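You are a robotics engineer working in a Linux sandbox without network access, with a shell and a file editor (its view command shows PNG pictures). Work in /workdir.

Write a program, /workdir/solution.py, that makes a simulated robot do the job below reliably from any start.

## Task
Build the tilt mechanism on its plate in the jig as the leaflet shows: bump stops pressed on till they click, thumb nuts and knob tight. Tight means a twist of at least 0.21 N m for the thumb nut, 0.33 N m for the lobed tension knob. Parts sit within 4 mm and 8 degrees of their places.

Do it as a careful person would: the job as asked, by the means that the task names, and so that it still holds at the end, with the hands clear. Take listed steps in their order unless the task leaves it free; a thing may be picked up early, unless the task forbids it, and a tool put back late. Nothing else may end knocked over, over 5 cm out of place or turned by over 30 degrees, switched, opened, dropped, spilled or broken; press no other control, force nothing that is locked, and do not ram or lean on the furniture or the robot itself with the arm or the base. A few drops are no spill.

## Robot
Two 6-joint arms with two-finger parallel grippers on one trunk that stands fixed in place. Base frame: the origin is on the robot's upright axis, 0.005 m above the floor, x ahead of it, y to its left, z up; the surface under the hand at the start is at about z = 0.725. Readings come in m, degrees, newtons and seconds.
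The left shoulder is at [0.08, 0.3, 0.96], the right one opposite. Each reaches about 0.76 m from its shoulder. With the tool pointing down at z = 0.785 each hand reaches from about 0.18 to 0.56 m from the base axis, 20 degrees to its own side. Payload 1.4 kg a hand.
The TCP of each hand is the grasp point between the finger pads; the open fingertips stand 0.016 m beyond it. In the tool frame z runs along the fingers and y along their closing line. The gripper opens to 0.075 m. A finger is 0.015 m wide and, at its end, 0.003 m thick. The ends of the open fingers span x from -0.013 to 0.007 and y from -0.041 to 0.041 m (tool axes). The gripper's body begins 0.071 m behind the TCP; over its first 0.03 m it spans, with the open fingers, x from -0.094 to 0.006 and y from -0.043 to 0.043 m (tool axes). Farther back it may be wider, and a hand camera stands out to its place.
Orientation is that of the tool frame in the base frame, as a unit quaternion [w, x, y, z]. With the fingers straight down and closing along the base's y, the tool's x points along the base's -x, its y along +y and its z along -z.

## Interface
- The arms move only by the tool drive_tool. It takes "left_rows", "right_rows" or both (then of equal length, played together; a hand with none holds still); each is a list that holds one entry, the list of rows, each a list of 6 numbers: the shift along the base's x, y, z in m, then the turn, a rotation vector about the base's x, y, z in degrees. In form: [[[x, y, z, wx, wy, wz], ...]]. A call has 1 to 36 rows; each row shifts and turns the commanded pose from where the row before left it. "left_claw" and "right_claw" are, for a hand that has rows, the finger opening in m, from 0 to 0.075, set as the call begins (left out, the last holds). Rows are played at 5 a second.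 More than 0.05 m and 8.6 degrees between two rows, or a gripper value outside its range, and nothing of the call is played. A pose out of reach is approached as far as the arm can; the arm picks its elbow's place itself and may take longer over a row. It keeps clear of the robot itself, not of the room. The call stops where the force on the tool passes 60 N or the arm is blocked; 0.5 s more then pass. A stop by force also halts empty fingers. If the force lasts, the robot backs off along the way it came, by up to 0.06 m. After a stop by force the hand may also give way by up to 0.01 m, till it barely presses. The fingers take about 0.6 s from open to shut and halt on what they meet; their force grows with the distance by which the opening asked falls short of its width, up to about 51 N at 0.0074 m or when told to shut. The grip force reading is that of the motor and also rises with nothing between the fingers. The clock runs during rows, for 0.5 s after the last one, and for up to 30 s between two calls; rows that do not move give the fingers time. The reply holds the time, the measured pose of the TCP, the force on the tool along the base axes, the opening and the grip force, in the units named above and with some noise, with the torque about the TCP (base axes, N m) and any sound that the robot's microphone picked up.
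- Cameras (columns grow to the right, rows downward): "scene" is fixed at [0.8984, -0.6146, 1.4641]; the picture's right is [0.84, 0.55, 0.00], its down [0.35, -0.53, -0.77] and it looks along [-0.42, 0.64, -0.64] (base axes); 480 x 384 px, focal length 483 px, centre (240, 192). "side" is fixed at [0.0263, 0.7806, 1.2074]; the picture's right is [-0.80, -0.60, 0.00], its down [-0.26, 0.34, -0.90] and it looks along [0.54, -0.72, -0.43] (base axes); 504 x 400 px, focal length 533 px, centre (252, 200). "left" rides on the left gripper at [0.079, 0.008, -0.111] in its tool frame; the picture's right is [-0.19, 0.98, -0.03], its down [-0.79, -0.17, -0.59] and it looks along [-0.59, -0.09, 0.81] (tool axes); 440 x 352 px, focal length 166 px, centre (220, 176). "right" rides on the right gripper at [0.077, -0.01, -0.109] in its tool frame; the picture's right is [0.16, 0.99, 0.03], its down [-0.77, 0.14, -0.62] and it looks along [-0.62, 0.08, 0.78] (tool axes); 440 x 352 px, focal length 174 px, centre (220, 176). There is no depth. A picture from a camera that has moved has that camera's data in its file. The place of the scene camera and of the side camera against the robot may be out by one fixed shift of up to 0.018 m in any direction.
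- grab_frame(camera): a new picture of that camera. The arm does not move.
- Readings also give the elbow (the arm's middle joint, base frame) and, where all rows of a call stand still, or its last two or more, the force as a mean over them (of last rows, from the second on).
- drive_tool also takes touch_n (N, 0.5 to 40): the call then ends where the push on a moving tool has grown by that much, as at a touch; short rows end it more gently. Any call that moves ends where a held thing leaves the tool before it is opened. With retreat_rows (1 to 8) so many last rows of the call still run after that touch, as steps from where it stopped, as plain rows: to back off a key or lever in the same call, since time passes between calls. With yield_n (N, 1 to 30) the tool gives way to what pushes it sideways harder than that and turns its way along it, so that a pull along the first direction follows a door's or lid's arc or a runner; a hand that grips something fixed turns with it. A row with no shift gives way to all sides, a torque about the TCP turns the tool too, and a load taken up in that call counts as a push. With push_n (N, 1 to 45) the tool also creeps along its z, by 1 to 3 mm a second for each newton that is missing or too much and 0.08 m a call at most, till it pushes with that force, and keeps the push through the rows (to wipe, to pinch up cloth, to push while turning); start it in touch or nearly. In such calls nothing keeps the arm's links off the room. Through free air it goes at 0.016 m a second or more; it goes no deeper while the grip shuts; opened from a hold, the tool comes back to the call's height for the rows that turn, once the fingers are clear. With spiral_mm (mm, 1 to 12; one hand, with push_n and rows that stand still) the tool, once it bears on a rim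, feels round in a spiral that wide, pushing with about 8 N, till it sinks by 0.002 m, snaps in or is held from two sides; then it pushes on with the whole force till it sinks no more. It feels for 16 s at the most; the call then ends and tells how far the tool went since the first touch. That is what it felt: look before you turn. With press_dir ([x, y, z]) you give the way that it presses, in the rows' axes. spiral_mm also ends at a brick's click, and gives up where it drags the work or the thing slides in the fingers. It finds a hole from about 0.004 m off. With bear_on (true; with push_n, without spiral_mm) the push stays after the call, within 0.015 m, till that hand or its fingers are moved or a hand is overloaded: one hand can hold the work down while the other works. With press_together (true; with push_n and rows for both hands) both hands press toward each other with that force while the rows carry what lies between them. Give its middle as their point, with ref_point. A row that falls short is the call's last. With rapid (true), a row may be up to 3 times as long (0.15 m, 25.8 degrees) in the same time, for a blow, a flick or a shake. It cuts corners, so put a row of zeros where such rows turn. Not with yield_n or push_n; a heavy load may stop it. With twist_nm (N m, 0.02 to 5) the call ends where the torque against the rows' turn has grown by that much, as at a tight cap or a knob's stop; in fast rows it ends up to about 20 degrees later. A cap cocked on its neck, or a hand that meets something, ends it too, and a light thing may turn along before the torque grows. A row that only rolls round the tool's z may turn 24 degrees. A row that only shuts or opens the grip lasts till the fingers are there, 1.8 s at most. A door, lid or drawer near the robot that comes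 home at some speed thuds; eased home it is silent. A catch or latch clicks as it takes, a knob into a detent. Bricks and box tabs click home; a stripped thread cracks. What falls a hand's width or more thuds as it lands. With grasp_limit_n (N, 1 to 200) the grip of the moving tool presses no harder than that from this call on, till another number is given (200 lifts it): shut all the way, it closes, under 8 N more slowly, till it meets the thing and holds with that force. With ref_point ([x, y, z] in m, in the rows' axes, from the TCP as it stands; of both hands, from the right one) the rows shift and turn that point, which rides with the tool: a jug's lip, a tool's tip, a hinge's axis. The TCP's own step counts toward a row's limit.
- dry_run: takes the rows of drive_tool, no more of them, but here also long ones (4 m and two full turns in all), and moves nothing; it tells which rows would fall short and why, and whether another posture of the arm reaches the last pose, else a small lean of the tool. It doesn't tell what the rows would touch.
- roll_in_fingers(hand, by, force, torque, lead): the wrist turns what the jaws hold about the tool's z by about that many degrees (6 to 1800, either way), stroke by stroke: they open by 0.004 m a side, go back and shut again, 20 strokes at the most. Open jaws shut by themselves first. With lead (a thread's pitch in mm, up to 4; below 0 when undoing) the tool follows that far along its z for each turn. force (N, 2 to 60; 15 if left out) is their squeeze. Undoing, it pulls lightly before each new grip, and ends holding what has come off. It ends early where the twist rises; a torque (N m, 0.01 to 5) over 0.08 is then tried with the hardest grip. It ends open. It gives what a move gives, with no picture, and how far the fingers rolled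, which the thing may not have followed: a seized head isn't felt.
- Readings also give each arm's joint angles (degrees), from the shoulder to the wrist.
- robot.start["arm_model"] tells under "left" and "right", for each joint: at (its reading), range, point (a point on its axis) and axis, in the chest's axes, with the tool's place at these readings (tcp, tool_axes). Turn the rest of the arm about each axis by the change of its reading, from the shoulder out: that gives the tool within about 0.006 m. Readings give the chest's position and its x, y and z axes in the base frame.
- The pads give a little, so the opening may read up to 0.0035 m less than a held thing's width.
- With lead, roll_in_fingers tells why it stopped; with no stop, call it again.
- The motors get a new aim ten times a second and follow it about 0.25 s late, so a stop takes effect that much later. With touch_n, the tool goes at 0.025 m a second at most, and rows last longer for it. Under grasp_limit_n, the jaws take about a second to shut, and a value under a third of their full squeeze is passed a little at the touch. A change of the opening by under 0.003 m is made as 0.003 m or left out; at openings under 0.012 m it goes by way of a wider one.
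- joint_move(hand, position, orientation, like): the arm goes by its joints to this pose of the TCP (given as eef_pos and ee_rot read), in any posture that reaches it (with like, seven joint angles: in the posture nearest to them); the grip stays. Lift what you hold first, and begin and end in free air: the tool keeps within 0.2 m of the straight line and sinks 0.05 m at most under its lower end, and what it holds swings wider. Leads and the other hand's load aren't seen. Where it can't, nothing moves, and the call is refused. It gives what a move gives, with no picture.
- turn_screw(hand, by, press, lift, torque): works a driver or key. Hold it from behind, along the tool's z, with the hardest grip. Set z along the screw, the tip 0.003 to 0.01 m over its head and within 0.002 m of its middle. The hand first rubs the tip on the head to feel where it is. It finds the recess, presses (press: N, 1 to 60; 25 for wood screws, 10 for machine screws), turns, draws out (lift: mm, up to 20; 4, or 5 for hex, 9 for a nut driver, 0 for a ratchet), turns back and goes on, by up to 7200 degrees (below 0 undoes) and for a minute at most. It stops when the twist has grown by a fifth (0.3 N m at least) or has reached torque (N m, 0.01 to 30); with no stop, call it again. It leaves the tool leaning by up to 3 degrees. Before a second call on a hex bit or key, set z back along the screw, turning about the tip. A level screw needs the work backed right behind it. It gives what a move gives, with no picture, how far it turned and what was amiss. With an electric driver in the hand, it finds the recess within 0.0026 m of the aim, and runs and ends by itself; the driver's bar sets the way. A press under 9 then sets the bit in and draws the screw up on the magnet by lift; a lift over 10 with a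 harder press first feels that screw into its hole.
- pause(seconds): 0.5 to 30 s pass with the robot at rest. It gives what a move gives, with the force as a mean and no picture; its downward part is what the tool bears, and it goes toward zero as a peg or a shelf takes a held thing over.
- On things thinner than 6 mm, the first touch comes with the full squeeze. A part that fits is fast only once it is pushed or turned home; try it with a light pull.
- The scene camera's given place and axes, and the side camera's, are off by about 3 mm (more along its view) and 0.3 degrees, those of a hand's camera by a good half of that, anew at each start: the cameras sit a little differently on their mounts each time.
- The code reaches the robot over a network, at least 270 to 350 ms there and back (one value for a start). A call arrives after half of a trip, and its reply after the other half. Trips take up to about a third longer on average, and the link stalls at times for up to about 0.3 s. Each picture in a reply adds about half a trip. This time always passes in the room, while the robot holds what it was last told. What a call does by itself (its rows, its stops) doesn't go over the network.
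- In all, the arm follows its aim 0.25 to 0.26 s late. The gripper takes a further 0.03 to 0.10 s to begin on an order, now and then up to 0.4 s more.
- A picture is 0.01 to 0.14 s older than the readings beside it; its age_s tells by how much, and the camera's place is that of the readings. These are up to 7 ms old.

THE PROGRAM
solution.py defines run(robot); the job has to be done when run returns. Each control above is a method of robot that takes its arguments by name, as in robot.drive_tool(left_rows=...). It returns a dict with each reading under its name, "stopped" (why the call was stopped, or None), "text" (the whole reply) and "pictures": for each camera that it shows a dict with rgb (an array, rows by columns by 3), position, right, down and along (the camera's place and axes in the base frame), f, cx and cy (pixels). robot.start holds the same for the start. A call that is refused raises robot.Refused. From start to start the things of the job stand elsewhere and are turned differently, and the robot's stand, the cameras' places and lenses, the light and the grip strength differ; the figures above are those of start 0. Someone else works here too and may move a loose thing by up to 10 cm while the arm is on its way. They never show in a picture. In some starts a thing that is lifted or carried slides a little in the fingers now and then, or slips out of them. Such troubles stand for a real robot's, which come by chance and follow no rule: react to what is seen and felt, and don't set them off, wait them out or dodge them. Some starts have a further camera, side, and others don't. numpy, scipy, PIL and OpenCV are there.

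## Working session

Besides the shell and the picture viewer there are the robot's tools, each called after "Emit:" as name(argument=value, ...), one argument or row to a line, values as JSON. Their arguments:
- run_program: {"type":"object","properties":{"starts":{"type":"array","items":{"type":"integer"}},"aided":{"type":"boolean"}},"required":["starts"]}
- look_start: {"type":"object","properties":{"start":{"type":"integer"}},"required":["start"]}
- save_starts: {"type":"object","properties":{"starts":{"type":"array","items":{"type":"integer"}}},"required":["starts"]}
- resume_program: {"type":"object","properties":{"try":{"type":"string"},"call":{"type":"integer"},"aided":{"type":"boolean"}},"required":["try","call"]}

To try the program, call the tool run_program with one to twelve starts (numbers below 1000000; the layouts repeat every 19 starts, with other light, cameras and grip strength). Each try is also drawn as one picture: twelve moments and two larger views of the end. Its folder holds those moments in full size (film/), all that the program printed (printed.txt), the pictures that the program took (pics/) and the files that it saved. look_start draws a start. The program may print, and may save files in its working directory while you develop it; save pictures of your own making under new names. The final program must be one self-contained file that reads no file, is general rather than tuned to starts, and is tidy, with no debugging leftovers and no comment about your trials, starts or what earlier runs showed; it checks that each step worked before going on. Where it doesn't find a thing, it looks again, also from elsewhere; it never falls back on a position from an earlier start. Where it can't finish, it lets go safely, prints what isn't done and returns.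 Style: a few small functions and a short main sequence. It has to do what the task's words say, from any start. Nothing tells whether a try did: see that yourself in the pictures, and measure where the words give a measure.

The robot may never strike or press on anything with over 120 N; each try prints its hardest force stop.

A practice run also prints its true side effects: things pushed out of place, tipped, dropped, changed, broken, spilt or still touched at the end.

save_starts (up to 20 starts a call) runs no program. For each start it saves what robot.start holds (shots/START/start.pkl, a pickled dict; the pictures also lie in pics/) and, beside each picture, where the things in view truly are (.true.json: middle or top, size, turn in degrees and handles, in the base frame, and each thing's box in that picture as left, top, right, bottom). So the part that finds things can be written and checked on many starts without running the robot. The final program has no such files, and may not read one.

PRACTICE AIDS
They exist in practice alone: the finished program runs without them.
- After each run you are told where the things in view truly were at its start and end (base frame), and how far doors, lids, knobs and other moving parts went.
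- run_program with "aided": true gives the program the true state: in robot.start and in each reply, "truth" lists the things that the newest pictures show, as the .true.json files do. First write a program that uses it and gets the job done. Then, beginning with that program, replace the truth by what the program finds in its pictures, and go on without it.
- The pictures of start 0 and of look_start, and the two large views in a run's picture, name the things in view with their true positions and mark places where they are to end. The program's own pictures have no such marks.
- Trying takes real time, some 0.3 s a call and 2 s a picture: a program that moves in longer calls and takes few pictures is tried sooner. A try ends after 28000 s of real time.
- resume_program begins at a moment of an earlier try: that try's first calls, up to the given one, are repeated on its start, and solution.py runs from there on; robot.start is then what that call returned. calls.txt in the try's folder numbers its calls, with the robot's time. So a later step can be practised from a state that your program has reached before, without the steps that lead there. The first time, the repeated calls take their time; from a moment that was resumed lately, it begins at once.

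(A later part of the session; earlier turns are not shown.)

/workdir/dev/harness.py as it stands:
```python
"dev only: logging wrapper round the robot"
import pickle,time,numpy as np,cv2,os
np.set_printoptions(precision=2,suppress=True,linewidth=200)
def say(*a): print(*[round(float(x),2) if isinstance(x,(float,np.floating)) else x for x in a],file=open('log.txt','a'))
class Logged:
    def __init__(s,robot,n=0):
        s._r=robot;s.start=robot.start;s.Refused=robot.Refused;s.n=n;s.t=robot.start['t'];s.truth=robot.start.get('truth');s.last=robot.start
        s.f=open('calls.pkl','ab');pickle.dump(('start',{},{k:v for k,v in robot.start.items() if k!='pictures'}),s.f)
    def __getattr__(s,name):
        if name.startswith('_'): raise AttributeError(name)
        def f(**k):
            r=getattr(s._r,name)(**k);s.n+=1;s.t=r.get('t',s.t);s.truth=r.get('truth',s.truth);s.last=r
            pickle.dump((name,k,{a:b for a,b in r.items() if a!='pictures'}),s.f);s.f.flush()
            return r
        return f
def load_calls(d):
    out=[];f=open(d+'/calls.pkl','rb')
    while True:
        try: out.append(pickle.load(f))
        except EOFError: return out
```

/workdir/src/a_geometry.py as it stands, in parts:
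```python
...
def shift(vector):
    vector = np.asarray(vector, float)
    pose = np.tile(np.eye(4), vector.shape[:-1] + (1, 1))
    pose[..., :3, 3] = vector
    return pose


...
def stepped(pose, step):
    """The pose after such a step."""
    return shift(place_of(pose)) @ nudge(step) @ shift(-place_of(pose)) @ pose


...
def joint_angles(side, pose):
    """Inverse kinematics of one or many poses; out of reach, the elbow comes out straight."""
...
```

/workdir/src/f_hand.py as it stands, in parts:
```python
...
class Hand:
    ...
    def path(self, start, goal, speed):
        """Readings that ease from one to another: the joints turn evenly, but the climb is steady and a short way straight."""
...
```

```bash
cd /workdir && awk '$1>=276 && $1<=306' runs/011_start4/log.txt | cut -c1-330; echo; awk '$1>=193 && $1<=245' runs/011_start18/log.txt | cut -c1-330 | grep -v -E "feel_hold .*left"
```

```text
 276   525  look 296 [-0.88  0.86 -0.42 -0.12  0.02  0.19]
 276   525  < locate (0.57 [-91.1 -25.2  -0. ] t0.3)
 276   525 < plan (Way(right c0.1 w16 at[-91. -25.  19.] lean-0 hd60 ->[ 30. -32.   4.] t0) True)
 276   525 > take  Way(right c0.1 w16 at[-91. -25.  19.] lean-0 hd60 ->[ 30. -32.   4.] t0) stop[-91.1 -25.2  10.5] t0 h0 s0.57
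 277   530  r 20r [-89.6 -24.9  62.4] err [ 1.5  0.3  3.4 -0.  -0.6  0.1] F [0. 0. 0.] gap 40.0  
 278   530  look 151 [-1.13  0.17 -0.26 -0.1  -0.15  0.23]
 278   530  < locate (0.62 [-92.2 -25.   -0.1] t0.3)
 279   532  r 3r [-91.6 -25.9  40.7] err [ 0.5 -0.9 -0.3  0.1  0.3 -0.2] F [-2. -2.  1.] gap 40.0  
 280   534  r 3r [-92.  -24.   26.6] err [ 0.2  1.   1.6  0.2  0.2 -0.5] F [-0. -0.  2.] gap 40.0  
 281   534  look 129 [ 0.06 -0.07 -0.24 -0.03 -0.09 -0.09]
 282   535  r 1r [-91.8 -24.9  17.9] err [ 0.4  0.1 -1.1  0.2 -0.2 -0.2] F [ 0. -0.  1.] gap 40.0  
 283   537  r 4r [-91.8 -25.8  17.4] err [ 0.4 -0.9 -1.6 -0.1 -0.1  0.2] F [-2. -1.  0.] gap 11.8  
 284   539  r 5r [-92.4 -26.2  38.5] err [-0.6 -0.5 -3.9 -0.2  0.1 -0. ] F [ 2.  2. -0.] gap 11.8 part [-92.1 -25.8  20.7] t0.2  
 284   539  > feel_hold  right
 285   539   look 167 [ 0.17  0.14 -0.41 -0.07 -0.04 -0.21]
 285   539  < feel_hold (0.40 0.49)
 285   539 > insert  Way(right c0.1 w16 at[-91. -25.  19.] lean-0 hd60 ->[ 30. -32.   4.] t0) Seat(bump stop [ 30. -32.   4.])
 286   542  r 5r [-91.9 -26.6 130.7] err [-0.1 -0.1 -1.3 -0.2  0.1 -0. ] F [-0.  1. -1.] gap 11.8 part [-91.7 -26.1 112.7] t0.3  
 287   545  r 15r [ 29.9 -29.8  54.5] err [ 0.3  2.3  7.5  0.2 -0.9  0.3] F [-0.  0.  2.] gap 11.8 part [ 30.6 -29.6  36.5] t0.9  
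 287   545  > enter  right [ 30. -32.   4.] t0.0 10
 287   545   > feel_hold  right
 288   545    look 162 [-1.6   0.7   0.68 -0.05 -0.05  0.18]
 288   545   < feel_hold (-0.07 0.13)
 289   547   r 3r [ 29.4 -31.9  34.9] err [-0.2  0.1 -0.1 -0.1  0.   0.1] F [1. 1. 0.] gap 11.8 part [ 29.8 -31.9  16.9] t0.1  
 290   550   r 7r [ 29.5 -31.7  31. ] err [-0.1  0.3  5.9 -0.1 -0.1  0.1] F [1. 0. 3.] gap 11.8 part [ 30.  -31.7  12.9] t0.1  
 291   557   r 33r [ 30.3 -32.2  23.9] err [ 0.7 -0.1 -1.2  0.1  0.2 -0.1] F [3. 2. 0.] gap 14.9 part [ 30.7 -32.1   5.8] t0.2  
 292   559  r 4r [ 30.3 -31.8  22.9] err [ 0.7  0.2  5.9  0.1  0.2 -0. ] F [ 0. -0.  2.] gap 14.9 part [ 30.7 -31.8   4.8] t0.2  
 293   562  r 10r [ 29.9 -31.1  19.8] err [0.2 1.  2.8 0.3 0.4 0.1] F [-1. -1. 14.] gap 14.9 part [ 30.1 -31.    1.7] t0.5 {'push_n': 15, 'press_dir': [0, 0, -1]}  heard: snap
 294   564  r 10r [ 30.1 -31.   17.2] err [0.4 1.1 0.2 0.1 1.4 0.3] F [-7. -5. 26.] gap 14.9 part [ 30.1 -30.9  -0.8] t1.4 {'push_n': 30, 'press_dir': [0, 0, -1]} 
 295   567  r 10r [ 28.3 -31.2   9.5] err [-1.5  1.  -7.5 -0.6  4.   0.5] F [-6. -8. 40.] gap 14.9 part [ 27.5 -31.4  -8.6] t4.0 {'push_n': 45, 'press_dir': [0, 0, -1]} 
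 295   567  > feel_hold  right
 296   567   look 39 [ 1.49 -1.85  0.79  0.1  -0.11 -0.49]
 296   567  < feel_hold (0.32 0.46)
 297   569  r 1r [ 30.  -33.1  10.4] err [-0.3  0.1 -0.1  0.2  0.3 -0.1] F [-6. -6. 40.] gap 14.9 part [ 28.8 -33.5  -8.2] t4.0  
 297   569  > let_go  right 16
 298   571   r 3r [ 28.7 -29.8   9.5] err [-1.3  3.3 -0.9  1.3  0.7 -0.1] F [-4. -4. 38.] gap 24.2 part [ 27.4 -29.7  -9.1] t4.6  
 299   572   r 5r [ 30.2 -28.5  13.1] err [  1.5   1.3 -21.4   1.1  -0.8  -0.2] F [-4. -4. 31.] gap 24.2  
 300   574   r 1r [ 31.3 -31.3  17. ] err [  1.   -2.8 -11.1  -0.6  -0.6  -0.3] F [ 1. -2. 30.] gap 35.9  
 301   574  look 89 [-1.17 -3.07  3.34  0.29 -0.29  0.25]
 301   574 FITTED stop[ 28.6 -31.7  15.4] t1 h-62 s0.58 [ -1.58   0.29   0.93  -0.59   0.68 -61.65]
 301   574 == checkpoint s0 cpu 70 rss 289
 301   574 < plan (Way(left c1.2 w16 at[-219.  363.    7.] lean-0 hd-60 ->[-30. -32.   4.] t0) True)
 301   574 > take  Way(left c1.2 w16 at[-219.  363.    7.] lean-0 hd-60 ->[-30. -32.   4.] t0) stop[-219.1  363.1   -1.5] t0 h0 s0.00
 302   576  r 3r [ 29.6 -35.7  22.9] err [ -1.   -2.5 -56.    0.2  -1.   -0.1] F [ 2. -1.  8.] gap 38.9  
 303   580  r 16r [ -47.7 -462.1  160.9] err [ -0.1   2.3 -32.5  -0.7  -0.6   0.3] F [ 4. -2.  0.] gap 39.5  
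 304   584  l 15r [-218.3  365.4   49.3] err [ 0.8  2.3  2.3  0.1 -0.4 -0.2] F [-0.  1.  2.] gap 40.0  
 305   584  look 0 [-2.44 -0.88 -0.29 -0.03  0.13  0.17]
 305   584  < locate (0.06 [-213.9  365.9  -12. ] t0.0)
 305   584  ! FAILED take the bump stop is not where it was
 305   584 FAIL the bump stop is not where it was
 305   584 MISSING Seat(bump stop [-30. -32.   4.])
 305   584 == checkpoint s1 cpu 70 rss 289
 305   584 < plan (Way(left c0.0 w24 at[-85. 198.  24.] lean-1 hd-61 ->[30.  4.  4.] t0) True)
 305   584 > take  Way(left c0.0 w24 at[-85. 198.  24.] lean-1 hd-61 ->[30.  4.  4.] t0) bush[-84.7 197.7  11.2] t1 h119 s0.56
 306   586  l 1r [-221.2  364.2   54.9] err [-2.8 -1.1 -2.5 -0.3  0.5  0. ] F [-1.  0. -2.] gap 40.0  

 193   354 agree [112, 38, 64, 46, 78, 125, 156, 34, 32, 89, 90, 134, 90, 215, 101, 107, 36, 116, 182, 208, 51, 94, 212, 189, 192, 222] [406.87 -36.06 747.62  -7.85   0.99]
 193   354   found rod[ 27.8 353.9  19.8] t1 h-0 s0.51
 193   354   found pin[-39.4 295.1  19.3] t0 h0 s0.38
 193   354   found knob[ 122.9 -322.8   16.2] t1 h-17 s0.88
 193   354   found disc[  89.7 -235.1   10.5] t1 h-0 s0.68
 193   354   found spring[142.4  -4.4  18.5] t1 h2 s0.75
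 193   354   found stop[-100.   216.1   10.4] t0 h0 s0.78
 193   354   found stop[-170.1  163.4   -4.6] t91 h119 s0.78
 193   354   found nut[-148.6 -160.6   -5.4] t3 h-2 s0.83
 193   354   found nut[ -94.7 -195.6    6.5] t1 h2 s0.82
 193   354   found nut[  41.9 -380.5    6.9] t2 h-1 s0.77
 193   354   found nut[ -92.3 -375.8    7. ] t0 h2 s0.75
 193   354   found spring[150.  245.7   7.7] t2 h1 s0.52
 193   354   found bush[-163.6   75.2   -1. ] t91 h-176 s0.66
 193   354   found bush[-115.1  -84.5   10.8] t1 h134 s0.55
 193   354   found sleeve[ 24.5 282.5  15.1] t0 h-4 s0.71
 193   354   found sleeve[ -2.  143.9  15.2] t0 h-1 s0.63
 193   354   found sleeve[105.4 108.9  15.3] t1 h-4 s0.63
 193   354   found sleeve[   5.2 -334.7    7.4] t90 h70 s0.51
 193   354 == checkpoint pulled cpu 62 rss 291
 193   354 < plan (Way(left c1.1 w16 at[-100.  215.   19.] lean-8 hd-84 ->[ 30. -32.   4.] t0) True)
 193   354 > take  Way(left c1.1 w16 at[-100.  215.   19.] lean-8 hd-84 ->[ 30. -32.   4.] t0) stop[-100.   216.1   10.4] t0 h0 s0.78
 194   384  r 14r [ -80.9 -411.2  188.5] err [ 1.5  1.1 -3.1  0.2 -0.1 -0.3] F [ 2. -1. -0.] gap 75.6  
 195   389  l 19r [-100.2  213.9   62.5] err [-0.3 -1.1  3.7 -0.5 -0.3  0.6] F [1. 1. 1.] gap 40.1  
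 196   389  look 118 [-1.19  0.23  0.39  0.04 -0.13  0.19]
 196   389  < locate (0.70 [-99.9 215.6  -0.1] t0.6)
 197   390  l 3r [-100.4  214.9   40. ] err [-0.6  0.3 -0.8 -0.   0.2 -0.2] F [-1.  0.  1.] gap 40.1  
 198   392  l 3r [-99.1 214.8  25. ] err [ 0.7  0.2  0.2 -0.1  0.1 -0.3] F [0. 1. 1.] gap 40.1  
 199   392  look 137 [-1.02  0.51  0.05 -0.04 -0.16 -0.03]
 200   394  l 1r [-100.   215.3   18.4] err [ 0.   0.5 -0.4 -0.1  0.1  0. ] F [-0. -0.  1.] gap 40.1  
 201   395  l 4r [-100.2  215.5   17.7] err [-0.2  0.7 -1.   0.1 -0.2 -0. ] F [-0.  1.  0.] gap 13.0  
 202   397  l 5r [-102.9  216.8   39.8] err [-2.7  1.3 -2.9  0.3  0.5  0. ] F [ 0. -1. -1.] gap 13.0 part [-103.1  217.2   22. ] t0.3  
 203   397   look 118 [ 0.08  1.13 -0.13 -0.07 -0.12 -0.17]
 203   397  < feel_hold (0.50 0.85)
 203   397 > insert  Way(left c1.1 w16 at[-100.  215.   19.] lean-8 hd-84 ->[ 30. -32.   4.] t0) Seat(bump stop [ 30. -32.   4.])
 204   399  l 5r [-101.8  215.4  130.7] err [ 0.8 -1.4 -0.8  0.   0.   0.2] F [-0.  0. -2.] gap 13.0 part [-101.8  215.4  113.5] t0.5  
 205   406  l 30r [ 28.9 -35.1  48.1] err [-1.2 -3.   1.8  0.2  0.5 -0.1] F [ 9. -8. -2.] gap 14.0 part [ 28.6 -34.9  30.8] t0.6  
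 205   406  > enter  left [ 30. -32.   4.] t0.0 10
 206   406    look 178 [-1.08 -1.39 -1.7   0.25 -0.03 -0.17]
 206   406   < feel_hold (0.51 0.80)
 207   408   l 1r [ 31.4 -30.8  35.4] err [ 1.2  1.3  0.   0.2 -0.  -0.2] F [ 4. -5.  1.] gap 15.0 part [ 31.3 -30.7  17. ] t0.2  
 208   409   l 1r [ 29.3 -30.6  33.3] err [-0.9  1.5 -2.1  0.2 -0.   0.3] F [ 2. -1. -1.] gap 15.0 part [ 29.1 -30.5  14.9] t0.2  
 209   410   l 1r [ 30.5 -31.4  37. ] err [ 0.3  0.6  1.7 -0.2 -0.   0.2] F [-1.  0. -0.] gap 15.0 part [ 30.4 -31.5  18.7] t0.2  
 210   411   l 1r [ 33.1 -32.6  37.4] err [ 2.9 -0.6  2.  -0.3 -0.3 -0. ] F [-6.  6.  1.] gap 15.0 part [ 33.  -32.7  19. ] t0.4  
 211   413   l 8r [ 33.1 -33.4  32.3] err [ 2.9 -1.3  6.9 -0.5 -0.5 -0.1] F [-2.  1.  2.] gap 15.0 part [ 33.1 -33.5  13.9] t0.7  
 212   421   l 33r [ 34.7 -34.3  32.2] err [ 4.5 -2.2  6.8 -0.9 -0.7 -0.2] F [-5.  4.  2.] gap 15.0 part [ 34.8 -34.5  13.8] t1.1  
 213   422   l 3r [ 30.6 -32.   38. ] err [ 0.4  0.1 -2.4 -0.4  0.4 -0. ] F [-1.  1. -0.] gap 15.0 part [ 30.3 -32.1  19.6] t0.6  
 214   422    look 181 [-0.18 -0.   -1.21  0.12 -0.03  0.02]
 214   422   < feel_hold (0.50 0.72)
 215   424   l 1r [ 30.5 -30.1  36. ] err [ 0.9  2.1  1.2  0.3 -0.3 -0.2] F [-9.  7.  0.] gap 15.0 part [ 31.  -29.8  18.2] t0.5  
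 216   425   l 1r [ 31.6 -32.3  39.3] err [ 1.9 -0.   4.4 -0.1 -0.4 -0.2] F [-10.   8.   0.] gap 15.0 part [ 32.  -32.1  21.4] t0.4  
 217   426   l 1r [ 28.3 -32.7  33.5] err [-1.4 -0.5 -1.4  0.3  0.2  0.3] F [ 3. -2.  1.] gap 15.0 part [ 28.5 -32.4  15.6] t0.3  
 218   427   l 1r [ 30.6 -32.9  36.2] err [ 0.9 -0.7  1.3 -0.4 -0.  -0. ] F [-4.  4. -0.] gap 15.0 part [ 30.9 -32.8  18.3] t0.4  
 219   430   l 8r [ 31.1 -33.9  31.6] err [ 1.4 -1.6  6.8 -0.6 -0.1 -0. ] F [ 3. -3.  2.] gap 15.0 part [ 31.4 -33.8  13.8] t0.6  
 220   437   l 33r [ 32.4 -35.3  32.6] err [ 2.7 -3.   7.8 -1.1 -0.6 -0.2] F [ 8. -6.  2.] gap 15.0 part [ 32.9 -35.4  14.8] t1.3  
 221   438   l 3r [ 30.7 -32.   38.4] err [ 1.   0.2 -1.4 -0.7  0.4 -0. ] F [-10.   9.   0.] gap 15.0 part [ 30.9 -32.   20.6] t0.8  
 222   438    look 180 [ 0.03  0.24 -0.62  0.11 -0.03  0.  ]
 222   438   < feel_hold (0.45 0.42)
 223   440   l 1r [ 30.8 -32.7  39.1] err [ 1.2 -1.   3.6  0.2 -0.2 -0.2] F [-0.  1.  0.] gap 15.0 part [ 31.3 -33.   20.6] t0.3  
 224   441   l 1r [ 28.6 -30.9  32.6] err [-1.1  0.7 -2.9  0.2 -0.   0.2] F [ 6. -5. -0.] gap 15.0 part [ 29.  -31.2  14.1] t0.2  
 225   442   l 1r [ 29.6 -31.6  35.9] err [-0.   0.1  0.4  0.1 -0.2  0.1] F [ 7. -6. -2.] gap 15.0 part [ 30.  -31.9  17.4] t0.2  
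 226   444   l 8r [ 30.6 -33.1  32.1] err [ 0.9 -1.4  6.6 -0.2 -0.6 -0. ] F [ 3. -2.  2.] gap 15.0 part [ 31.1 -33.5  13.6] t0.7  
 227   463   l 3r [ 31.3 -31.8  29.7] err [ 1.7 -0.1  4.1 -6.5 -2.9 -1. ] F [ 1. -1. 11.] gap 15.0 part [ 32.6 -34.3  11.4] t7.1 {'push_n': 8, 'spiral_mm': 4, 'press_dir': [0, 0, -1]}  the left tool went since the first touch: [0.0003, -0.0007, 0.0004]
 228   465   l 5r [ 32.1 -32.9  30.3] err [  2.5  -1.2 -10.2  -0.2  -0.1   1. ] F [ 5. -5.  7.] gap 15.0 part [ 32.5 -33.3  11.8] t0.2  
 229   465    look 177 [-0.12 -0.65  2.03 -0.38 -0.25 -0.05]
 229   465   < feel_hold (0.53 0.80)
 230   466   l 1r [ 31.7 -33.3  32.4] err [ 2.  -1.2 -3.1  0.1 -1.   0.3] F [ 7. -8.  6.] gap 15.0 part [ 32.3 -33.2  13.9] t1.0  
 231   467   l 1r [ 31.2 -32.9  32.2] err [ 1.6 -0.7 -3.2  0.2 -0.6  0. ] F [ 6. -7.  6.] gap 15.0 part [ 31.8 -32.7  13.8] t0.6  
 232   468   l 1r [ 28.9 -29.9  31.5] err [-0.8  2.2 -3.9  0.7  0.2 -0.3] F [ 2. -4.  4.] gap 15.0 part [ 29.2 -29.6  13.1] t0.7  
 233   469   l 1r [ 28.7 -29.7  31.5] err [-0.9  2.4 -4.   0.6  0.4 -0.3] F [-2.  1.  3.] gap 15.0 part [ 28.9 -29.4  13. ] t0.8  
 234   472   l 8r [ 28.4 -30.3  30. ] err [-1.3  1.8  4.6  0.4  0.4 -0.2] F [-2. -1.  5.] gap 15.0 part [ 28.6 -30.1  11.6] t0.6  
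 235   474   l 3r [ 30.  -32.7  23.3] err [ 0.3 -0.7 -2.  -0.2  0.3  0. ] F [-0. -0. -0.] gap 15.0 part [ 30.2 -32.7   4.9] t0.4 {'push_n': 8, 'spiral_mm': 4, 'press_dir': [0, 0, -1]} stopped in row 3 (left hand): it sank and bears again, or is held from two sides; the commanded pose is now the measured one the left tool went si
 236   476  l 4r [ 30.5 -31.9  23. ] err [ 0.9  0.2  5.6 -0.2  0.2  0. ] F [ 5. -4.  2.] gap 15.0 part [ 30.8 -31.9   4.6] t0.3  
 237   478  l 10r [ 29.6 -33.2  20.5] err [-0.  -1.2  3.1 -0.7  0.4 -0.2] F [ 1.  0. 12.] gap 15.0 part [ 29.8 -33.3   2. ] t0.8 {'push_n': 15, 'press_dir': [0, 0, -1]} 
 238   481  l 10r [ 29.4 -34.8  17.2] err [-0.3 -2.8 -0.1 -2.6  2.  -1.3] F [-6.  9. 25.] gap 15.0 part [ 29.1 -35.5  -1.3] t3.3 {'push_n': 30, 'press_dir': [0, 0, -1]} 
 239   484  l 10r [ 26.9 -34.8   7.4] err [-2.7 -2.9 -9.7 -4.7  5.4 -2.1] F [ 2.  8. 38.] gap 15.1 part [ 25.5 -36.1 -10.9] t7.1 {'push_n': 45, 'press_dir': [0, 0, -1]} 
 240   484   look 47 [-1.94 -1.23  0.54 -0.11 -0.02  0.23]
 240   484  < feel_hold (0.49 0.49)
 241   486  l 1r [ 25.5 -36.2   7.7] err [ 0.8  0.1  0.6 -0.2 -0.2 -0.1] F [-4. 12. 37.] gap 15.1 part [ 24.2 -37.5 -10.7] t6.9  
 241   486  > let_go  left 16
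 242   487   l 3r [ 27.  -40.4   7.6] err [ 2.1 -4.2  0.5 -2.3  0.2  0.3] F [-3. 12. 36.] gap 22.8 part [ 25.6 -42.3 -10.8] t8.5  
 243   489   l 5r [ 29.5 -40.9  14.9] err [  2.5  -0.6 -17.7  -1.7  -0.1   1.1] F [-1. 10. 31.] gap 23.1  
 244   491   l 1r [ 29.8 -39.6  15.6] err [  0.3   1.3 -14.3  -0.3  -0.6  -0. ] F [ 2.  7. 27.] gap 38.5  
 245   491  look 163 [-3.54 12.85  6.03 -0.46 -0.25  0.25]
 245   491 FITTED stop[ 29.6 -32.3  15.6] t0 h151 s0.73 [ -0.38  -0.32   1.1    0.1   -0.03 151.12]
 245   491 == checkpoint s0 cpu 63 rss 291
 245   491 < plan (Way(left c5.2 w16 at[-173.  169.    5.] lean44 hd-61 ->[-81.  -6.   1.] t7) False)
 245   491 > take  Way(left c5.2 w16 at[-173.  169.    5.] lean44 hd-61 ->[-81.  -6.   1.] t7) stop[-170.1  163.4   -4.6] t91 h119 s0.78
```

```bash
cd /workdir && grep -h -o -E "(heard: .*|stopped in.*|the (left|right) tool went.*)" runs/011_*/log.txt | sed -E 's/[0-9.-]+/N/g' | sort | uniq -c | sort -rn | head -20; grep -H "snap" runs/011_*/log.txt | sed -E 's/err \[[^]]*\]//' | cut -c1-230
cat > tmp/bk.py <<'E'
import sys;sys.path[:0]=['/workdir/src','/workdir/dev']
from a_geometry import *
from harness import *
import glob
def pose(r,h):
    w,x,y,z=r[h+'_ee_rot'];T=shift(1e3*np.array(r[h+'_eef_pos']));T[:3,:3]=Rotation.from_quat([x,y,z,w]).as_matrix();return T
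def series(run,h):
    L=load_calls(run);C=pose(L[0][2],h);out=[]
    for n,(name,k,r) in enumerate(L):
        if name=='drive_tool' and h+'_rows' in k:
            if 'push_n' in k or r['stopped']: break
            Q=[joint_angles(h,C)]
            for row in k[h+'_rows'][0]: C=stepped(C,np.array(row)*[1e3,1e3,1e3,1,1,1]);Q.append(joint_angles(h,C))
            out.append((n,np.array(Q),joint_angles(h,pose(r,h)),r))
    return out
if __name__=='__main__':
    S=series(sys.argv[1],sys.argv[2]);p=S[0][2]
    for n,Q,q,r in S[:int(sys.argv[3])]:
        print(n,len(Q)-1,'dcmd',(Q[-1]-Q[max(-len(Q),-5)]).round(1),'dq',(q-p).round(1),'e',(Q[-1]-q).round(2),'q',q.round()[1:4]);p=q
E
python tmp/bk.py runs/011_start18 left 60
```

```text
      5 the left tool went since the first touch: [N, N, N]
      5 heard: snap
      3 the right tool went since the first touch: [N, N, N]
      1 stopped in row N (left hand): the held thing left the tool; the commanded pose is now the measured one
      1 stopped in row N (left hand): it sank and bears again, or is held from two sides; the commanded pose is now the measured one the left tool went since the first touch: [N, N, N] heard: snap
runs/011_start0/log.txt: 199   403  l 10r [ 30.9 -33.9  20.4]  F [ 6. -3. 11.] gap 14.6 part [ 30.8 -34.1   2.1] t0.3 {'push_n': 15, 'press_dir': [0, 0, -1]}  heard: snap
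runs/011_start1/log.txt: 225   434  r 10r [ 29.7 -32.6  16.7]  F [-7. -4. 27.] gap 14.8 part [ 31.1 -32.4  -0.1] t0.5 {'push_n': 30, 'press_dir': [0, 0, -1]}  heard: snap
runs/011_start10/log.txt: 223   448   l 33r [ 30.  -32.6  23.4]  F [10. -8. -3.] gap 15.0 part [ 30.5 -32.7   3.7] t0.2   heard: snap
runs/011_start18/log.txt: 235   474   l 3r [ 30.  -32.7  23.3]  F [-0. -0. -0.] gap 15.0 part [ 30.2 -32.7   4.9] t0.4 {'push_n': 8, 'spiral_mm': 4, 'press_dir': [0, 0, -1]} stopped in row 3 (left hand): it sank and bears again, o
runs/011_start4/log.txt: 293   562  r 10r [ 29.9 -31.1  19.8]  F [-1. -1. 14.] gap 14.9 part [ 30.1 -31.    1.7] t0.5 {'push_n': 15, 'press_dir': [0, 0, -1]}  heard: snap
runs/011_start7/log.txt: 226   454   r 3r [ 29.7 -30.7   8.8]  F [-4. -6. 39.] gap 24.0 part [ 29.2 -30.6  -9.2] t4.9   heard: snap
2 12 dcmd [ 9.1  3.5  3.3 -2.3 -0.2  9. ] dq [0. 0. 0. 0. 0. 0.] e [ 0.01  0.34  0.02  0.05 -0.02  0.12] q [ 25. 102.  67.]
4 21 dcmd [ 3.  -2.7  4.4 -6.7 -0.7 14.4] dq [ 18.5 -20.   21.7 -32.5  -4.4  90.8] e [ 0.23 -0.21  0.03 -0.1  -0.09  0.36] q [  5. 124.  35.]
6 8 dcmd [ -5.6  12.4 -15.2  -5.2  -0.7   2.5] dq [-11.1  25.3 -29.9 -11.6  -1.4   4.9] e [ 0.03 -0.08  0.5  -0.43  0.04  0.5 ] q [30. 94. 23.]
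8 5 dcmd [ -0.3   9.7  -8.9 -10.    2.    5. ] dq [ -0.3  10.7 -10.  -10.9   1.8   5.7] e [-0.04  0.13  0.47 -0.71  0.41  0.43] q [41. 84. 12.]
10 7 dcmd [ 1.1 -5.1  2.2 18.1  0.5 -2.5] dq [ 1.7 -8.4  2.9 30.9  1.1 -3.4] e [ 0.03 -0.58  0.38 -0.03  0.02 -0.28] q [33. 87. 43.]
12 6 dcmd [-10.4   8.  -15.4  18.6   0.8  -0.2] dq [-13.7   9.8 -20.4  24.8   1.1  -0.7] e [-0.18  0.28  0.06  0.24 -0.01  0.17] q [43. 66. 68.]
14 10 dcmd [ -7.3  -0.8   2.1  -6.8  -0.3 -10.5] dq [-19.3  -1.4   5.  -16.8  -0.7 -27.6] e [-0.23 -0.49  0.3  -0.63 -0.06 -0.23] q [41. 71. 51.]
16 16 dcmd [  4.3   1.3  -1.7  -3.1   0.1 -14.2] dq [ 19.6   4.7  -8.7 -13.3   0.2 -66.2] e [ 0.18  0.21 -0.06 -0.06  0.06 -0.27] q [46. 62. 38.]
18 16 dcmd [ -2.2  -0.1   2.5  -2.3   0.7 -20.7] dq [-10.1  -0.6   8.7  -7.    3.  -97. ] e [ 0.05 -0.35  0.42 -0.42  0.38  0.16] q [45. 71. 31.]
20 8 dcmd [-2.5  0.3 -3.2 17.8 -1.   0.7] dq [-5.1 -0.4 -9.2 39.  -1.8  1.3] e [ 0.06  0.01  0.66 -0.55  0.09  0.3 ] q [45. 62. 70.]
22 10 dcmd [-3.3 -8.9 15.5 -0.7 -0.8 11.7] dq [ -8.2 -23.8  41.9  -2.3  -1.9  31.7] e [-0.38  0.09  0.02 -0.2  -0.07 -0.05] q [ 21. 104.  68.]
24 8 dcmd [ 3.4  3.6 -5.   1.3  0.3 16.1] dq [ 6.8  7.3 -9.7  2.2  0.4 32.4] e [ 0.17  0.1   0.01 -0.05  0.1   0.34] q [29. 94. 70.]
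26 3 dcmd [10.3  5.3 -8.   3.1  0.  -0.2] dq [10.4  5.  -7.5  2.5 -0.2  0.2] e [ 0.07  0.38 -0.5   0.49  0.3  -0.03] q [34. 87. 72.]
28 14 dcmd [10.6 -7.4  4.6 -0.9  0.   8. ] dq [ 42.1 -28.1  21.   -7.    0.2  31.8] e [ 0.18 -0.13  0.14 -0.21  0.33  0.16] q [  5. 108.  65.]
56 13 dcmd [-16.9  13.5 -14.1   5.8  -0.1   1. ] dq [-61.7  53.  -45.   10.6   0.2   3.6] e [-0.09  0.38 -0.2   0.25 -0.19  0.09] q [58. 63. 76.]
58 3 dcmd [-0.3  1.6  1.4 -2.5 -0.5  0. ] dq [-0.3  1.2  1.6 -2.3 -0.7 -0.1] e [-0.06  0.79 -0.37 -0.01 -0.01  0.26] q [60. 64. 74.]
59 3 dcmd [ 0.   2.   0.4 -2.5  0.2  0.1] dq [ 0.1  2.2  0.4 -2.6  0.2  0.1] e [-0.16  0.59 -0.3   0.04 -0.05  0.36] q [62. 65. 71.]
61 1 dcmd [-0.1  0.5  0.2 -0.8 -0.   0.1] dq [-0.1  0.6  0.  -0.8 -0.2  0.2] e [-0.09  0.52 -0.18  0.11  0.11  0.3 ] q [62. 65. 70.]
62 4 dcmd [0. 0. 0. 0. 0. 0.] dq [-0.1  0.4 -0.5  0.4 -0.1  0.1] e [ 0.03  0.17  0.3  -0.27  0.17  0.19] q [63. 64. 71.]
63 5 dcmd [ 0.  -2.3 -0.8  3.1 -0.   0. ] dq [ 0.1 -1.9 -0.6  3.2  0.1  0.2] e [-0.02 -0.54  0.05  0.03  0.07 -0.01] q [61. 63. 74.]
65 22 dcmd [ -1.4  -2.1   8.7 -13.9  -6.   -8.5] dq [ -8.4 -39.4  71.8 -82.3 -39.5 -55.6] e [-0.04 -0.05  0.35 -0.68 -0.2   0.08] q [ 22. 135.  -8.]
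67 3 dcmd [-0.1  3.8  0.9 -4.1  0.8 -0.3] dq [-0.   3.6  0.5 -4.1  0.4 -0.3] e [-0.13  0.15  0.66 -0.73  0.23  0.06] q [ 25. 136. -12.]
68 1 dcmd [-0.   0.2  0.3 -0.   0.4 -0. ] dq [-0.   0.   0.6 -0.4  0.6  0.3] e [-0.12  0.31  0.38 -0.34  0.01 -0.2 ] q [ 25. 136. -13.]
69 3 dcmd [ 0.   1.2  0.1 -1.3 -0.  -0. ] dq [-0.   1.   0.2 -1.1 -0.  -0.2] e [-0.07  0.55  0.29 -0.56  0.03 -0.04] q [ 26. 137. -14.]
70 3 dcmd [-0.  0. -0.  0.  0.  0.] dq [-0.1  0.2 -0.  -0.2 -0.   0.1] e [-0.02  0.35  0.31 -0.37  0.04 -0.12] q [ 26. 137. -14.]
71 5 dcmd [-0.  -4.9 -0.4  5.1  0.2  0.2] dq [-0.  -4.7 -0.5  5.5  0.1 -0.1] e [-0.02 -0.51  0.35 -0.11  0.17  0.19] q [ 22. 136.  -9.]
72 1 dcmd [ 0.  -3.  -0.7  3.7  0.   0. ] dq [ 0.  -3.1 -0.8  4.1 -0.  -0.1] e [ 0.01 -0.41  0.46 -0.52  0.2   0.29] q [ 19. 135.  -5.]
74 24 dcmd [  5.2   7.3 -11.3   7.1   8.6  -6.4] dq [ 37.8  49.3 -90.9  64.1  62.7 -46.5] e [ 0.24 -0.15  1.31 -1.07  0.29 -0.06] q [68. 44. 60.]
76 3 dcmd [ 0.8  2.3 -0.  -2.3  0.4  0.2] dq [ 0.8  2.6 -0.8 -1.7  0.2  0.1] e [ 0.25 -0.45  2.02 -1.7   0.43  0.05] q [70. 44. 58.]
77 3 dcmd [-0.   1.2  1.6 -2.8  0.1  0.1] dq [-0.1  0.8  1.8 -2.8 -0.  -0.1] e [ 0.27 -0.09  1.82 -1.74  0.58  0.25] q [71. 45. 55.]
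79 1 dcmd [ 0.   1.  -0.1 -0.8  0.2  0.1] dq [ 0.1  0.4  1.5 -2.2  0.6  0.1] e [ 0.21  0.42  0.18 -0.31  0.22  0.28] q [72. 47. 53.]
80 4 dcmd [0. 0. 0. 0. 0. 0.] dq [ 0.   0.1 -0.3  0.2  0.3  0.1] e [ 0.18  0.28  0.44 -0.52 -0.05  0.17] q [72. 47. 53.]
81 5 dcmd [ 0.  -2.1 -0.9  3.   0.   0. ] dq [-0.  -1.1 -1.9  3.8 -0.3 -0.1] e [ 0.2  -1.01  1.29 -0.91  0.26  0.25] q [71. 45. 57.]
83 1 dcmd [ 0.  -1.5 -1.5  3.   0.   0. ] dq [ 0.1 -1.7 -1.5  3.1  0.1  0.2] e [ 0.08 -0.8   1.32 -0.96  0.18  0.09] q [69. 43. 60.]
84 34 dcmd [-2.8  1.   7.3 -8.  -1.6 11.2] dq [-41.9 -47.2  83.3 -31.1 -23.3 176.1] e [ 0.    0.49  0.56 -0.8  -0.1   0.21] q [ 22. 127.  29.]
86 3 dcmd [ 0.   3.7  1.7 -5.4 -0.1  0.5] dq [ 0.2  3.8  1.8 -5.3  0.   0.7] e [-0.17  0.39  0.49 -0.84 -0.27  0.02] q [ 26. 128.  23.]
87 3 dcmd [-0.   1.   0.2 -1.2  0.  -0.1] dq [-0.1  0.8  0.3 -1.4 -0.1  0.2] e [-0.1   0.58  0.36 -0.61 -0.1  -0.23] q [ 26. 129.  22.]
88 3 dcmd [0. 0. 0. 0. 0. 0.] dq [ 0.   0.1 -0.2  0.5  0.1  0. ] e [-0.11  0.52  0.55 -1.14 -0.2  -0.23] q [ 27. 129.  23.]
89 5 dcmd [ 0.1 -3.9 -1.1  5.3  0.1  0.4] dq [ 0.2 -3.8 -0.8  5.1  0.1  0.2] e [-0.13 -0.14  0.21 -0.3  -0.17  0.08] q [ 23. 128.  28.]
90 1 dcmd [ 0.  -2.5 -0.9  3.4 -0.   0. ] dq [ 0.1 -2.6 -1.2  3.8 -0.1  0.1] e [-0.17  0.02  0.46 -0.64 -0.07  0.04] q [ 20. 127.  31.]
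92 20 dcmd [  1.8  -0.7   7.  -13.9  -0.1 -13.3] dq [  5.8 -18.8  36.3 -62.4  -3.6 -83.8] e [-0.13  1.04  0.51 -1.67 -0.12 -0.02] q [  1. 163. -31.]
94 3 dcmd [ 0.3  8.4  1.3 -9.6  0.5 -0.2] dq [  0.2   8.2   1.7 -10.1   0.4  -0.1] e [ 0.03  1.27  0.1  -1.16  0.01 -0.12] q [  9. 165. -41.]
95 3 dcmd [ 0.1  6.8 -0.1 -6.5  0.1 -0.1] dq [ 0.   6.8  0.1 -6.8  0.  -0. ] e [ 0.08  1.2  -0.11 -0.83  0.07 -0.21] q [ 16. 165. -48.]
97 1 dcmd [ 0.   3.1 -0.1 -2.8  0.  -0.2] dq [ 0.2  2.9 -0.3 -1.8  0.5 -0.1] e [-0.14  1.41  0.16 -1.83 -0.33 -0.28] q [ 19. 164. -50.]
98 1 dcmd [-0.2  0.2  0.3 -1.  -0.4 -0.1] dq [-0.3  0.   0.5 -1.2 -0.7 -0.4] e [-0.02  1.6  -0.03 -1.64 -0.01  0.07] q [ 19. 165. -51.]
99 4 dcmd [ 0.  0.  0. -0.  0.  0.] dq [ 0.1  0.2  0.  -0.3  0.1  0. ] e [-0.12  1.42 -0.05 -1.3  -0.16  0.02] q [ 19. 165. -51.]
100 5 dcmd [ 0.1 -9.6 -0.4 10.   0.1  0.1] dq [  0.  -10.2  -0.6  11.1   0.    0.1] e [-0.08  0.82  0.19 -1.18 -0.14 -0.05] q [  9. 164. -40.]
102 28 dcmd [-4.8  4.3 -3.5  5.1 -3.7  9.4] dq [-27.6   9.8 -21.1  45.7 -21.2  55. ] e [-13.8   13.18  -9.46  13.36 -11.1   26.26] q [ 19. 143.   5.]
104 11 dcmd [-2.4  2.6 -0.5 -0.3 -3.5 12.9] dq [-0.1  0.1 -0.  -0.1 -0.1  0.3] e [-22.62  23.27 -13.08  15.95 -21.29  60.29] q [ 19. 143.   5.]
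105 11 dcmd [-0.5 -0.2  1.7 -6.1 -2.3 19.1] dq [0. 0. 0. 0. 0. 0.] e [-26.08  25.31 -10.     3.9  -29.8  110.21] q [ 19. 143.   5.]
106 11 dcmd [ 0.7 -0.5  0.4 -7.   1.9 22. ] dq [0. 0. 0. 0. 0. 0.] e [ -24.91   23.4    -6.13  -19.79  -28.67 -184.61] q [ 19. 143.   5.]
107 11 dcmd [ 0.3  1.  -4.9  3.1  4.  16.4] dq [0. 0. 0. 0. 0. 0.] e [ -23.29   24.6   -15.27  -20.99  -17.69 -130.05] q [ 19. 143.   5.]
108 3 dcmd [-0.   1.2 -0.3 -0.9 -0.  -0. ] dq [-0.1  0.6  0.  -0.5  0.   0. ] e [ -23.2    25.22  -15.57  -21.43  -17.7  -130.1 ] q [ 20. 143.   5.]
109 3 dcmd [0. 0. 0. 0. 0. 0.] dq [-0.2  0.2 -0.1  0.2 -0.4 -0.2] e [ -23.01   25.05  -15.46  -21.6   -17.34 -129.89] q [ 20. 143.   5.]
110 11 dcmd [ -0.8  -2.3   1.5   6.2  -3.1 -20. ] dq [ 17.9 -22.9   8.2  -2.2  11.4 -24.5] e [ -42.68   39.9   -13.53  -11.97  -39.89 -160.03] q [ -3. 151.   3.]
111 1 dcmd [ 0.  -3.7  0.4  3.3 -0.   0. ] dq [-0.1 -3.4 -1.2  4.2 -0.1  0.1] e [ -42.61   39.63  -11.98  -12.91  -39.83 -160.08] q [ -6. 150.   7.]
113 20 dcmd [  6.6 -11.5   3.4   8.9   8.2  -7.7] dq [ 74.   10.1 -40.7  57.7  12.2 -26.4] e [-81.66 -18.19  38.85   5.13 -11.32 156.38] q [  4. 109.  65.]
141 9 dcmd [ -3.8  14.9 -12.5  -1.6   2.1  10.7] dq [-30.6  20.4  -7.5   1.9   1.6  -0.9] e [ -53.3    -3.21   22.8   -10.56  -10.1  -170.86] q [ 24. 102.  67.]
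143 20 dcmd [10.1 -3.8  3.9 -8.2  6.9 22.2] dq [ 18.2 -18.8  22.4 -33.2  -4.3  89.2] e [ -30.06  -30.32   49.68  -39.64  -10.91 -141.31] q [  5. 124.  34.]
145 8 dcmd [ -1.9  17.5 -17.   -8.6   1.9   6.5] dq [-11.   24.7 -27.4 -13.3  -0.5   4.3] e [ -17.93   -8.82   46.47  -59.15   -4.63 -128.19] q [30. 97. 20.]
```

```bash
cd /workdir && python - <<'E'
import sys;sys.path[:0]=['dev']
from harness import *
L=load_calls('runs/011_start18')
for n in (102,104,235,227): print(n,{k:v for k,v in L[n][1].items() if 'rows' not in k});print('\n'.join(l[:400] for l in L[n][2]['text'].split('\n') if not l.startswith(('truth','right','chest'))));print(L[n][2]['stopped'],list(L[n][2]))
E
awk '$1>=91 && $1<=112' runs/011_start18/log.txt | cut -c1-250
```

```text
102 {}
t: 202.8
left_eef_pos: [0.2682, 0.1158, 0.785]
left_ee_rot: [0.124, 0.815, 0.526, 0.211]
left_force: [-0.2, -0.2, 0.3]
left_ft_torque: [-0.03, 0.06, -0.01]
left_gripper_width: 0.0127
left_grip_force: 54.6
left_joint angles: [63.5, 19.2, 0.0, 143.1, 5.4, 115.7, -53.7]
left_elbow: [0.1079, 0.204, 1.209]
left hand out of reach, approached as far as the arm can: row 20 (row 20: the arm would meet the robot's body; short by 0.004 m and 6.0 degrees)
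left joints allow a turn about the tool's z of: [0.0, -60.0]
None ['stopped', 'text', 't', 'left_eef_pos', 'left_ee_rot', 'left_force', 'left_ft_torque', 'left_gripper_width', 'left_grip_force', 'left_joint angles', 'left_elbow', 'left hand out of reach, approached as far as the arm can', 'right_eef_pos', 'right_ee_rot', 'right_force', 'right_ft_torque', 'right_gripper_width', 'right_grip_force', 'right_joint angles', 'right_elbow', "left joints allow a turn about the tool's z of", 'chest position', 'chest axes', 'truth']
104 {}
t: 204.5
left_eef_pos: [0.2685, 0.1153, 0.7851]
left_ee_rot: [0.124, 0.816, 0.523, 0.212]
left_force: [-0.4, 0.7, 1.2]
left_ft_torque: [-0.02, 0.01, 0.02]
left_gripper_width: 0.0127
left_grip_force: 55.7
left_joint angles: [63.6, 19.2, 0.0, 143.1, 5.3, 115.8, -53.9]
left_elbow: [0.1079, 0.204, 1.209]
left hand out of reach, approached as far as the arm can: row 2 (row 2: the arm would meet the robot's body; short by 0.004 m and 4.0 degrees)
left joints allow a turn about the tool's z of: [0.0, -60.0]
None ['stopped', 'text', 't', 'left_eef_pos', 'left_ee_rot', 'left_force', 'left_ft_torque', 'left_gripper_width', 'left_grip_force', 'left_joint angles', 'left_elbow', 'left hand out of reach, approached as far as the arm can', 'right_eef_pos', 'right_ee_rot', 'right_force', 'right_ft_torque', 'right_gripper_width', 'right_grip_force', 'right_joint angles', 'right_elbow', "left joints allow a turn about the tool's z of", 'chest position', 'chest axes', 'truth']
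235 {'push_n': 8, 'spiral_mm': 4, 'press_dir': [0, 0, -1]}
t: 474.1
left_eef_pos: [0.4195, -0.095, 0.7762]
left_ee_rot: [-0.036, -0.45, 0.891, -0.051]
left_force: [-0.2, -0.1, -0.2]
left_mean force: [-2.48, 0.76, 6.87]
left_ft_torque: [0.01, -0.02, 0.0]
left_gripper_width: 0.0149
left_grip_force: 54.8
left_joint angles: [41.1, 67.4, 0.0, 48.1, 60.5, 84.0, 94.9]
left_elbow: [0.259, 0.1267, 1.062]
left joints allow a turn about the tool's z of: [30.0, -20.0]
the left tool went since the first touch: [0.0004, -0.0003, -0.0001]
heard: snap
stopped in row 3 (left hand): it sank and bears again, or is held from two sides; the commanded pose is now the measured one
stopped in row 3 (left hand): it sank and bears again, or is held from two sides; the commanded pose is now the measured one ['stopped', 'text', 't', 'left_eef_pos', 'left_ee_rot', 'left_force', 'left_mean force', 'left_ft_torque', 'left_gripper_width', 'left_grip_force', 'left_joint angles', 'left_elbow', 'right_eef_pos', 'right_ee_rot', 'right_force', 'right_mean force', 'right_ft_torque', 'right_gripper_width', 'right_grip_force', 'right_joint angles', 'right_elbow', "left joints allow a turn about the tool's z of", 'the left tool went since the first touch', 'chest position', 'chest axes', 'heard', 'stopped in row 3 (left hand)', 'truth']
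227 {'push_n': 8, 'spiral_mm': 4, 'press_dir': [0, 0, -1]}
t: 462.8
left_eef_pos: [0.4214, -0.0948, 0.7839]
left_ee_rot: [-0.043, -0.437, 0.892, -0.111]
left_force: [1.4, -1.4, 11.4]
left_mean force: [-0.01, 1.51, 9.86]
left_ft_torque: [0.14, 0.14, -0.03]
left_gripper_width: 0.0149
left_grip_force: 54.9
left_joint angles: [39.9, 60.7, 0.0, 61.2, 48.5, 80.4, 92.9]
left_elbow: [0.2519, 0.1398, 1.089]
left joints allow a turn about the tool's z of: [220.0, -20.0]
the left tool went since the first touch: [0.0003, -0.0007, 0.0004]
None ['stopped', 'text', 't', 'left_eef_pos', 'left_ee_rot', 'left_force', 'left_mean force', 'left_ft_torque', 'left_gripper_width', 'left_grip_force', 'left_joint angles', 'left_elbow', 'right_eef_pos', 'right_ee_rot', 'right_force', 'right_mean force', 'right_ft_torque', 'right_gripper_width', 'right_grip_force', 'right_joint angles', 'right_elbow', "left joints allow a turn about the tool's z of", 'the left tool went since the first touch', 'chest position', 'chest axes', 'truth']
  91   182  look 131 [-1.35 -0.15  0.43  0.07 -0.06 -0.06]
  91   182  < locate (0.73 [-177.   196.4   -4.3] t89.8)
  91   182 < plan (Way(left c5.1 w16 at[-191.  205.    5.] lean44 hd-30 ->[-232.  159.  -11.] t10) False)
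  91   182 > take  Way(left c5.1 w16 at[-191.  205.    5.] lean44 hd-30 ->[-232.  159.  -11.] t10) stop[-186.1  201.6   -4.3] t90 h150 s0.73
  92   188  l 20r [-190.3  204.7   47.2] err [ 1.   0.1  1.9  0.3 -0.1  0.1] F [-0.  0.  0.] gap 39.8  
  93   188  look 188 [ 2.51 -2.2   0.87 -0.05 -0.33 -0.28]
  93   188  < locate (0.69 [-176.   196.2   -5.2] t88.7)
  94   190  l 3r [-191.   204.9   27.1] err [-0.8  0.4 -0.2  0.  -0.2 -0.1] F [-1. -0.  4.] gap 39.7  
  95   191  l 3r [-190.7  204.9   10.9] err [-0.5  0.4 -0.4  0.1 -0.1 -0. ] F [-2.  1.  4.] gap 39.7  
  96   191  look 132 [ 4.91  0.11  0.88 -0.19 -0.21 -0.53]
  97   193  l 1r [-190.8  205.1    4.5] err [-0.8  0.5 -0.8  0.1  0.6 -0.1] F [-0. -0.  2.] gap 39.7  
  98   194  l 1r [-190.1  204.9    5.9] err [-0.2  0.2  0.6 -0.1 -0.1  0.4] F [-1.  1.  4.] gap 39.7  
  99   196  l 4r [-189.8  204.8    5.8] err [ 0.3  0.1  0.6 -0.3 -0.2  0.3] F [0. 1. 0.] gap 12.8  
 100   197  l 5r [-190.4  205.1   28.8] err [-0.6  0.3 -1.9  0.2  0.2 -0.1] F [ 1. -0. -2.] gap 12.8 part [-176.1  197.    17.6] t88.0  
 100   197  > feel_hold  left
 101   197   look 159 [ 1.25 -3.73  0.22 -0.05 -0.1   0.  ]
 101   197  < feel_hold (0.55 0.68)
 101   197 > set_aside  Way(left c5.1 w16 at[-191.  205.    5.] lean44 hd-30 ->[-232.  159.  -11.] t10)
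 102   203  l 28r [-223.9  191.6   29. ] err [ 15.4  35.9   1.5 -32.6  -0.2  36. ] F [-0. -0.  0.] gap 12.8 part [-216.6  189.1   10.5] t39.2  
 102   203  > feel_hold  left
 103   203   look 221 [-1.2   0.71 -0.34  0.09  0.09  0.06]
 103   203  < feel_hold (0.61 0.57)
 104   204  l 11r [-224.6  191.9   28.6] err [ 15.1  36.4  16.6 -31.7  -0.8  35.9] F [-0.  1.  1.] gap 12.8 part [-216.9  189.9    9.5] t38.2  
 105   206  l 11r [-224.6  191.8   28.7] err [ 15.2  36.4  16.6 -31.7  -0.8  35.9] F [0. 1. 1.] gap 12.8 part [-216.8  189.8    9.6] t38.2  
 106   207  l 11r [-224.5  191.8   28.7] err [ 15.2  36.3  16.6 -31.7  -0.8  35.9] F [0. 1. 1.] gap 12.8 part [-216.7  189.8    9.6] t38.2  
 107   208  l 11r [-224.5  191.7   28.7] err [ 15.2  36.3  16.7 -31.7  -0.8  35.9] F [ 0. -0.  0.] gap 12.8 part [-216.7  189.7    9.6] t38.2  
 108   210  l 3r [-224.9  191.6   26.4] err [ 14.8  36.2  19.8 -31.6  -0.8  35.7] F [1. 1. 1.] gap 12.8 part [-217.1  189.6    7.3] t38.1  
 108   210  > let_go  left 16
 109   211   l 3r [-225.   191.8   26.6] err [ 14.7  36.5  20.  -31.4  -1.1  35.7] F [0. 1. 1.] gap 23.9 part [-217.2  189.9    7.4] t37.9  
 110   214   l 11r [-208.3  225.8   70.3] err [ 16.7  33.9  18.7 -31.   -0.5  36. ] F [-2.  1.  1.] gap 23.9  
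 111   215   l 1r [-208.8  225.9   84.6] err [-0.5  0.1 -0.7 -0.2 -0.3 -0.1] F [ 1. -0. -1.] gap 40.1  
 112   215  look 155 [-1.46 -1.19 -0.    0.05  0.05 -0.02]
 112   215  < locate (0.57 [-222.7  202.9  -11.7] t2.2)
 112   215 < plan (Way(none) False)
 112   215 FAIL no way
 112   215 < plan (Way(none) False)
 112   215 FAIL no way
 112   215 < plan (Way(none) False)
 112   215 FAIL no way
 112   215 == checkpoint stood cpu 33 rss 291
 112   215 > slide_jig  stud[  0.  -32.   49.5] t0 h0 s1.00 ((378 -30.00) (405 -30.00))
```

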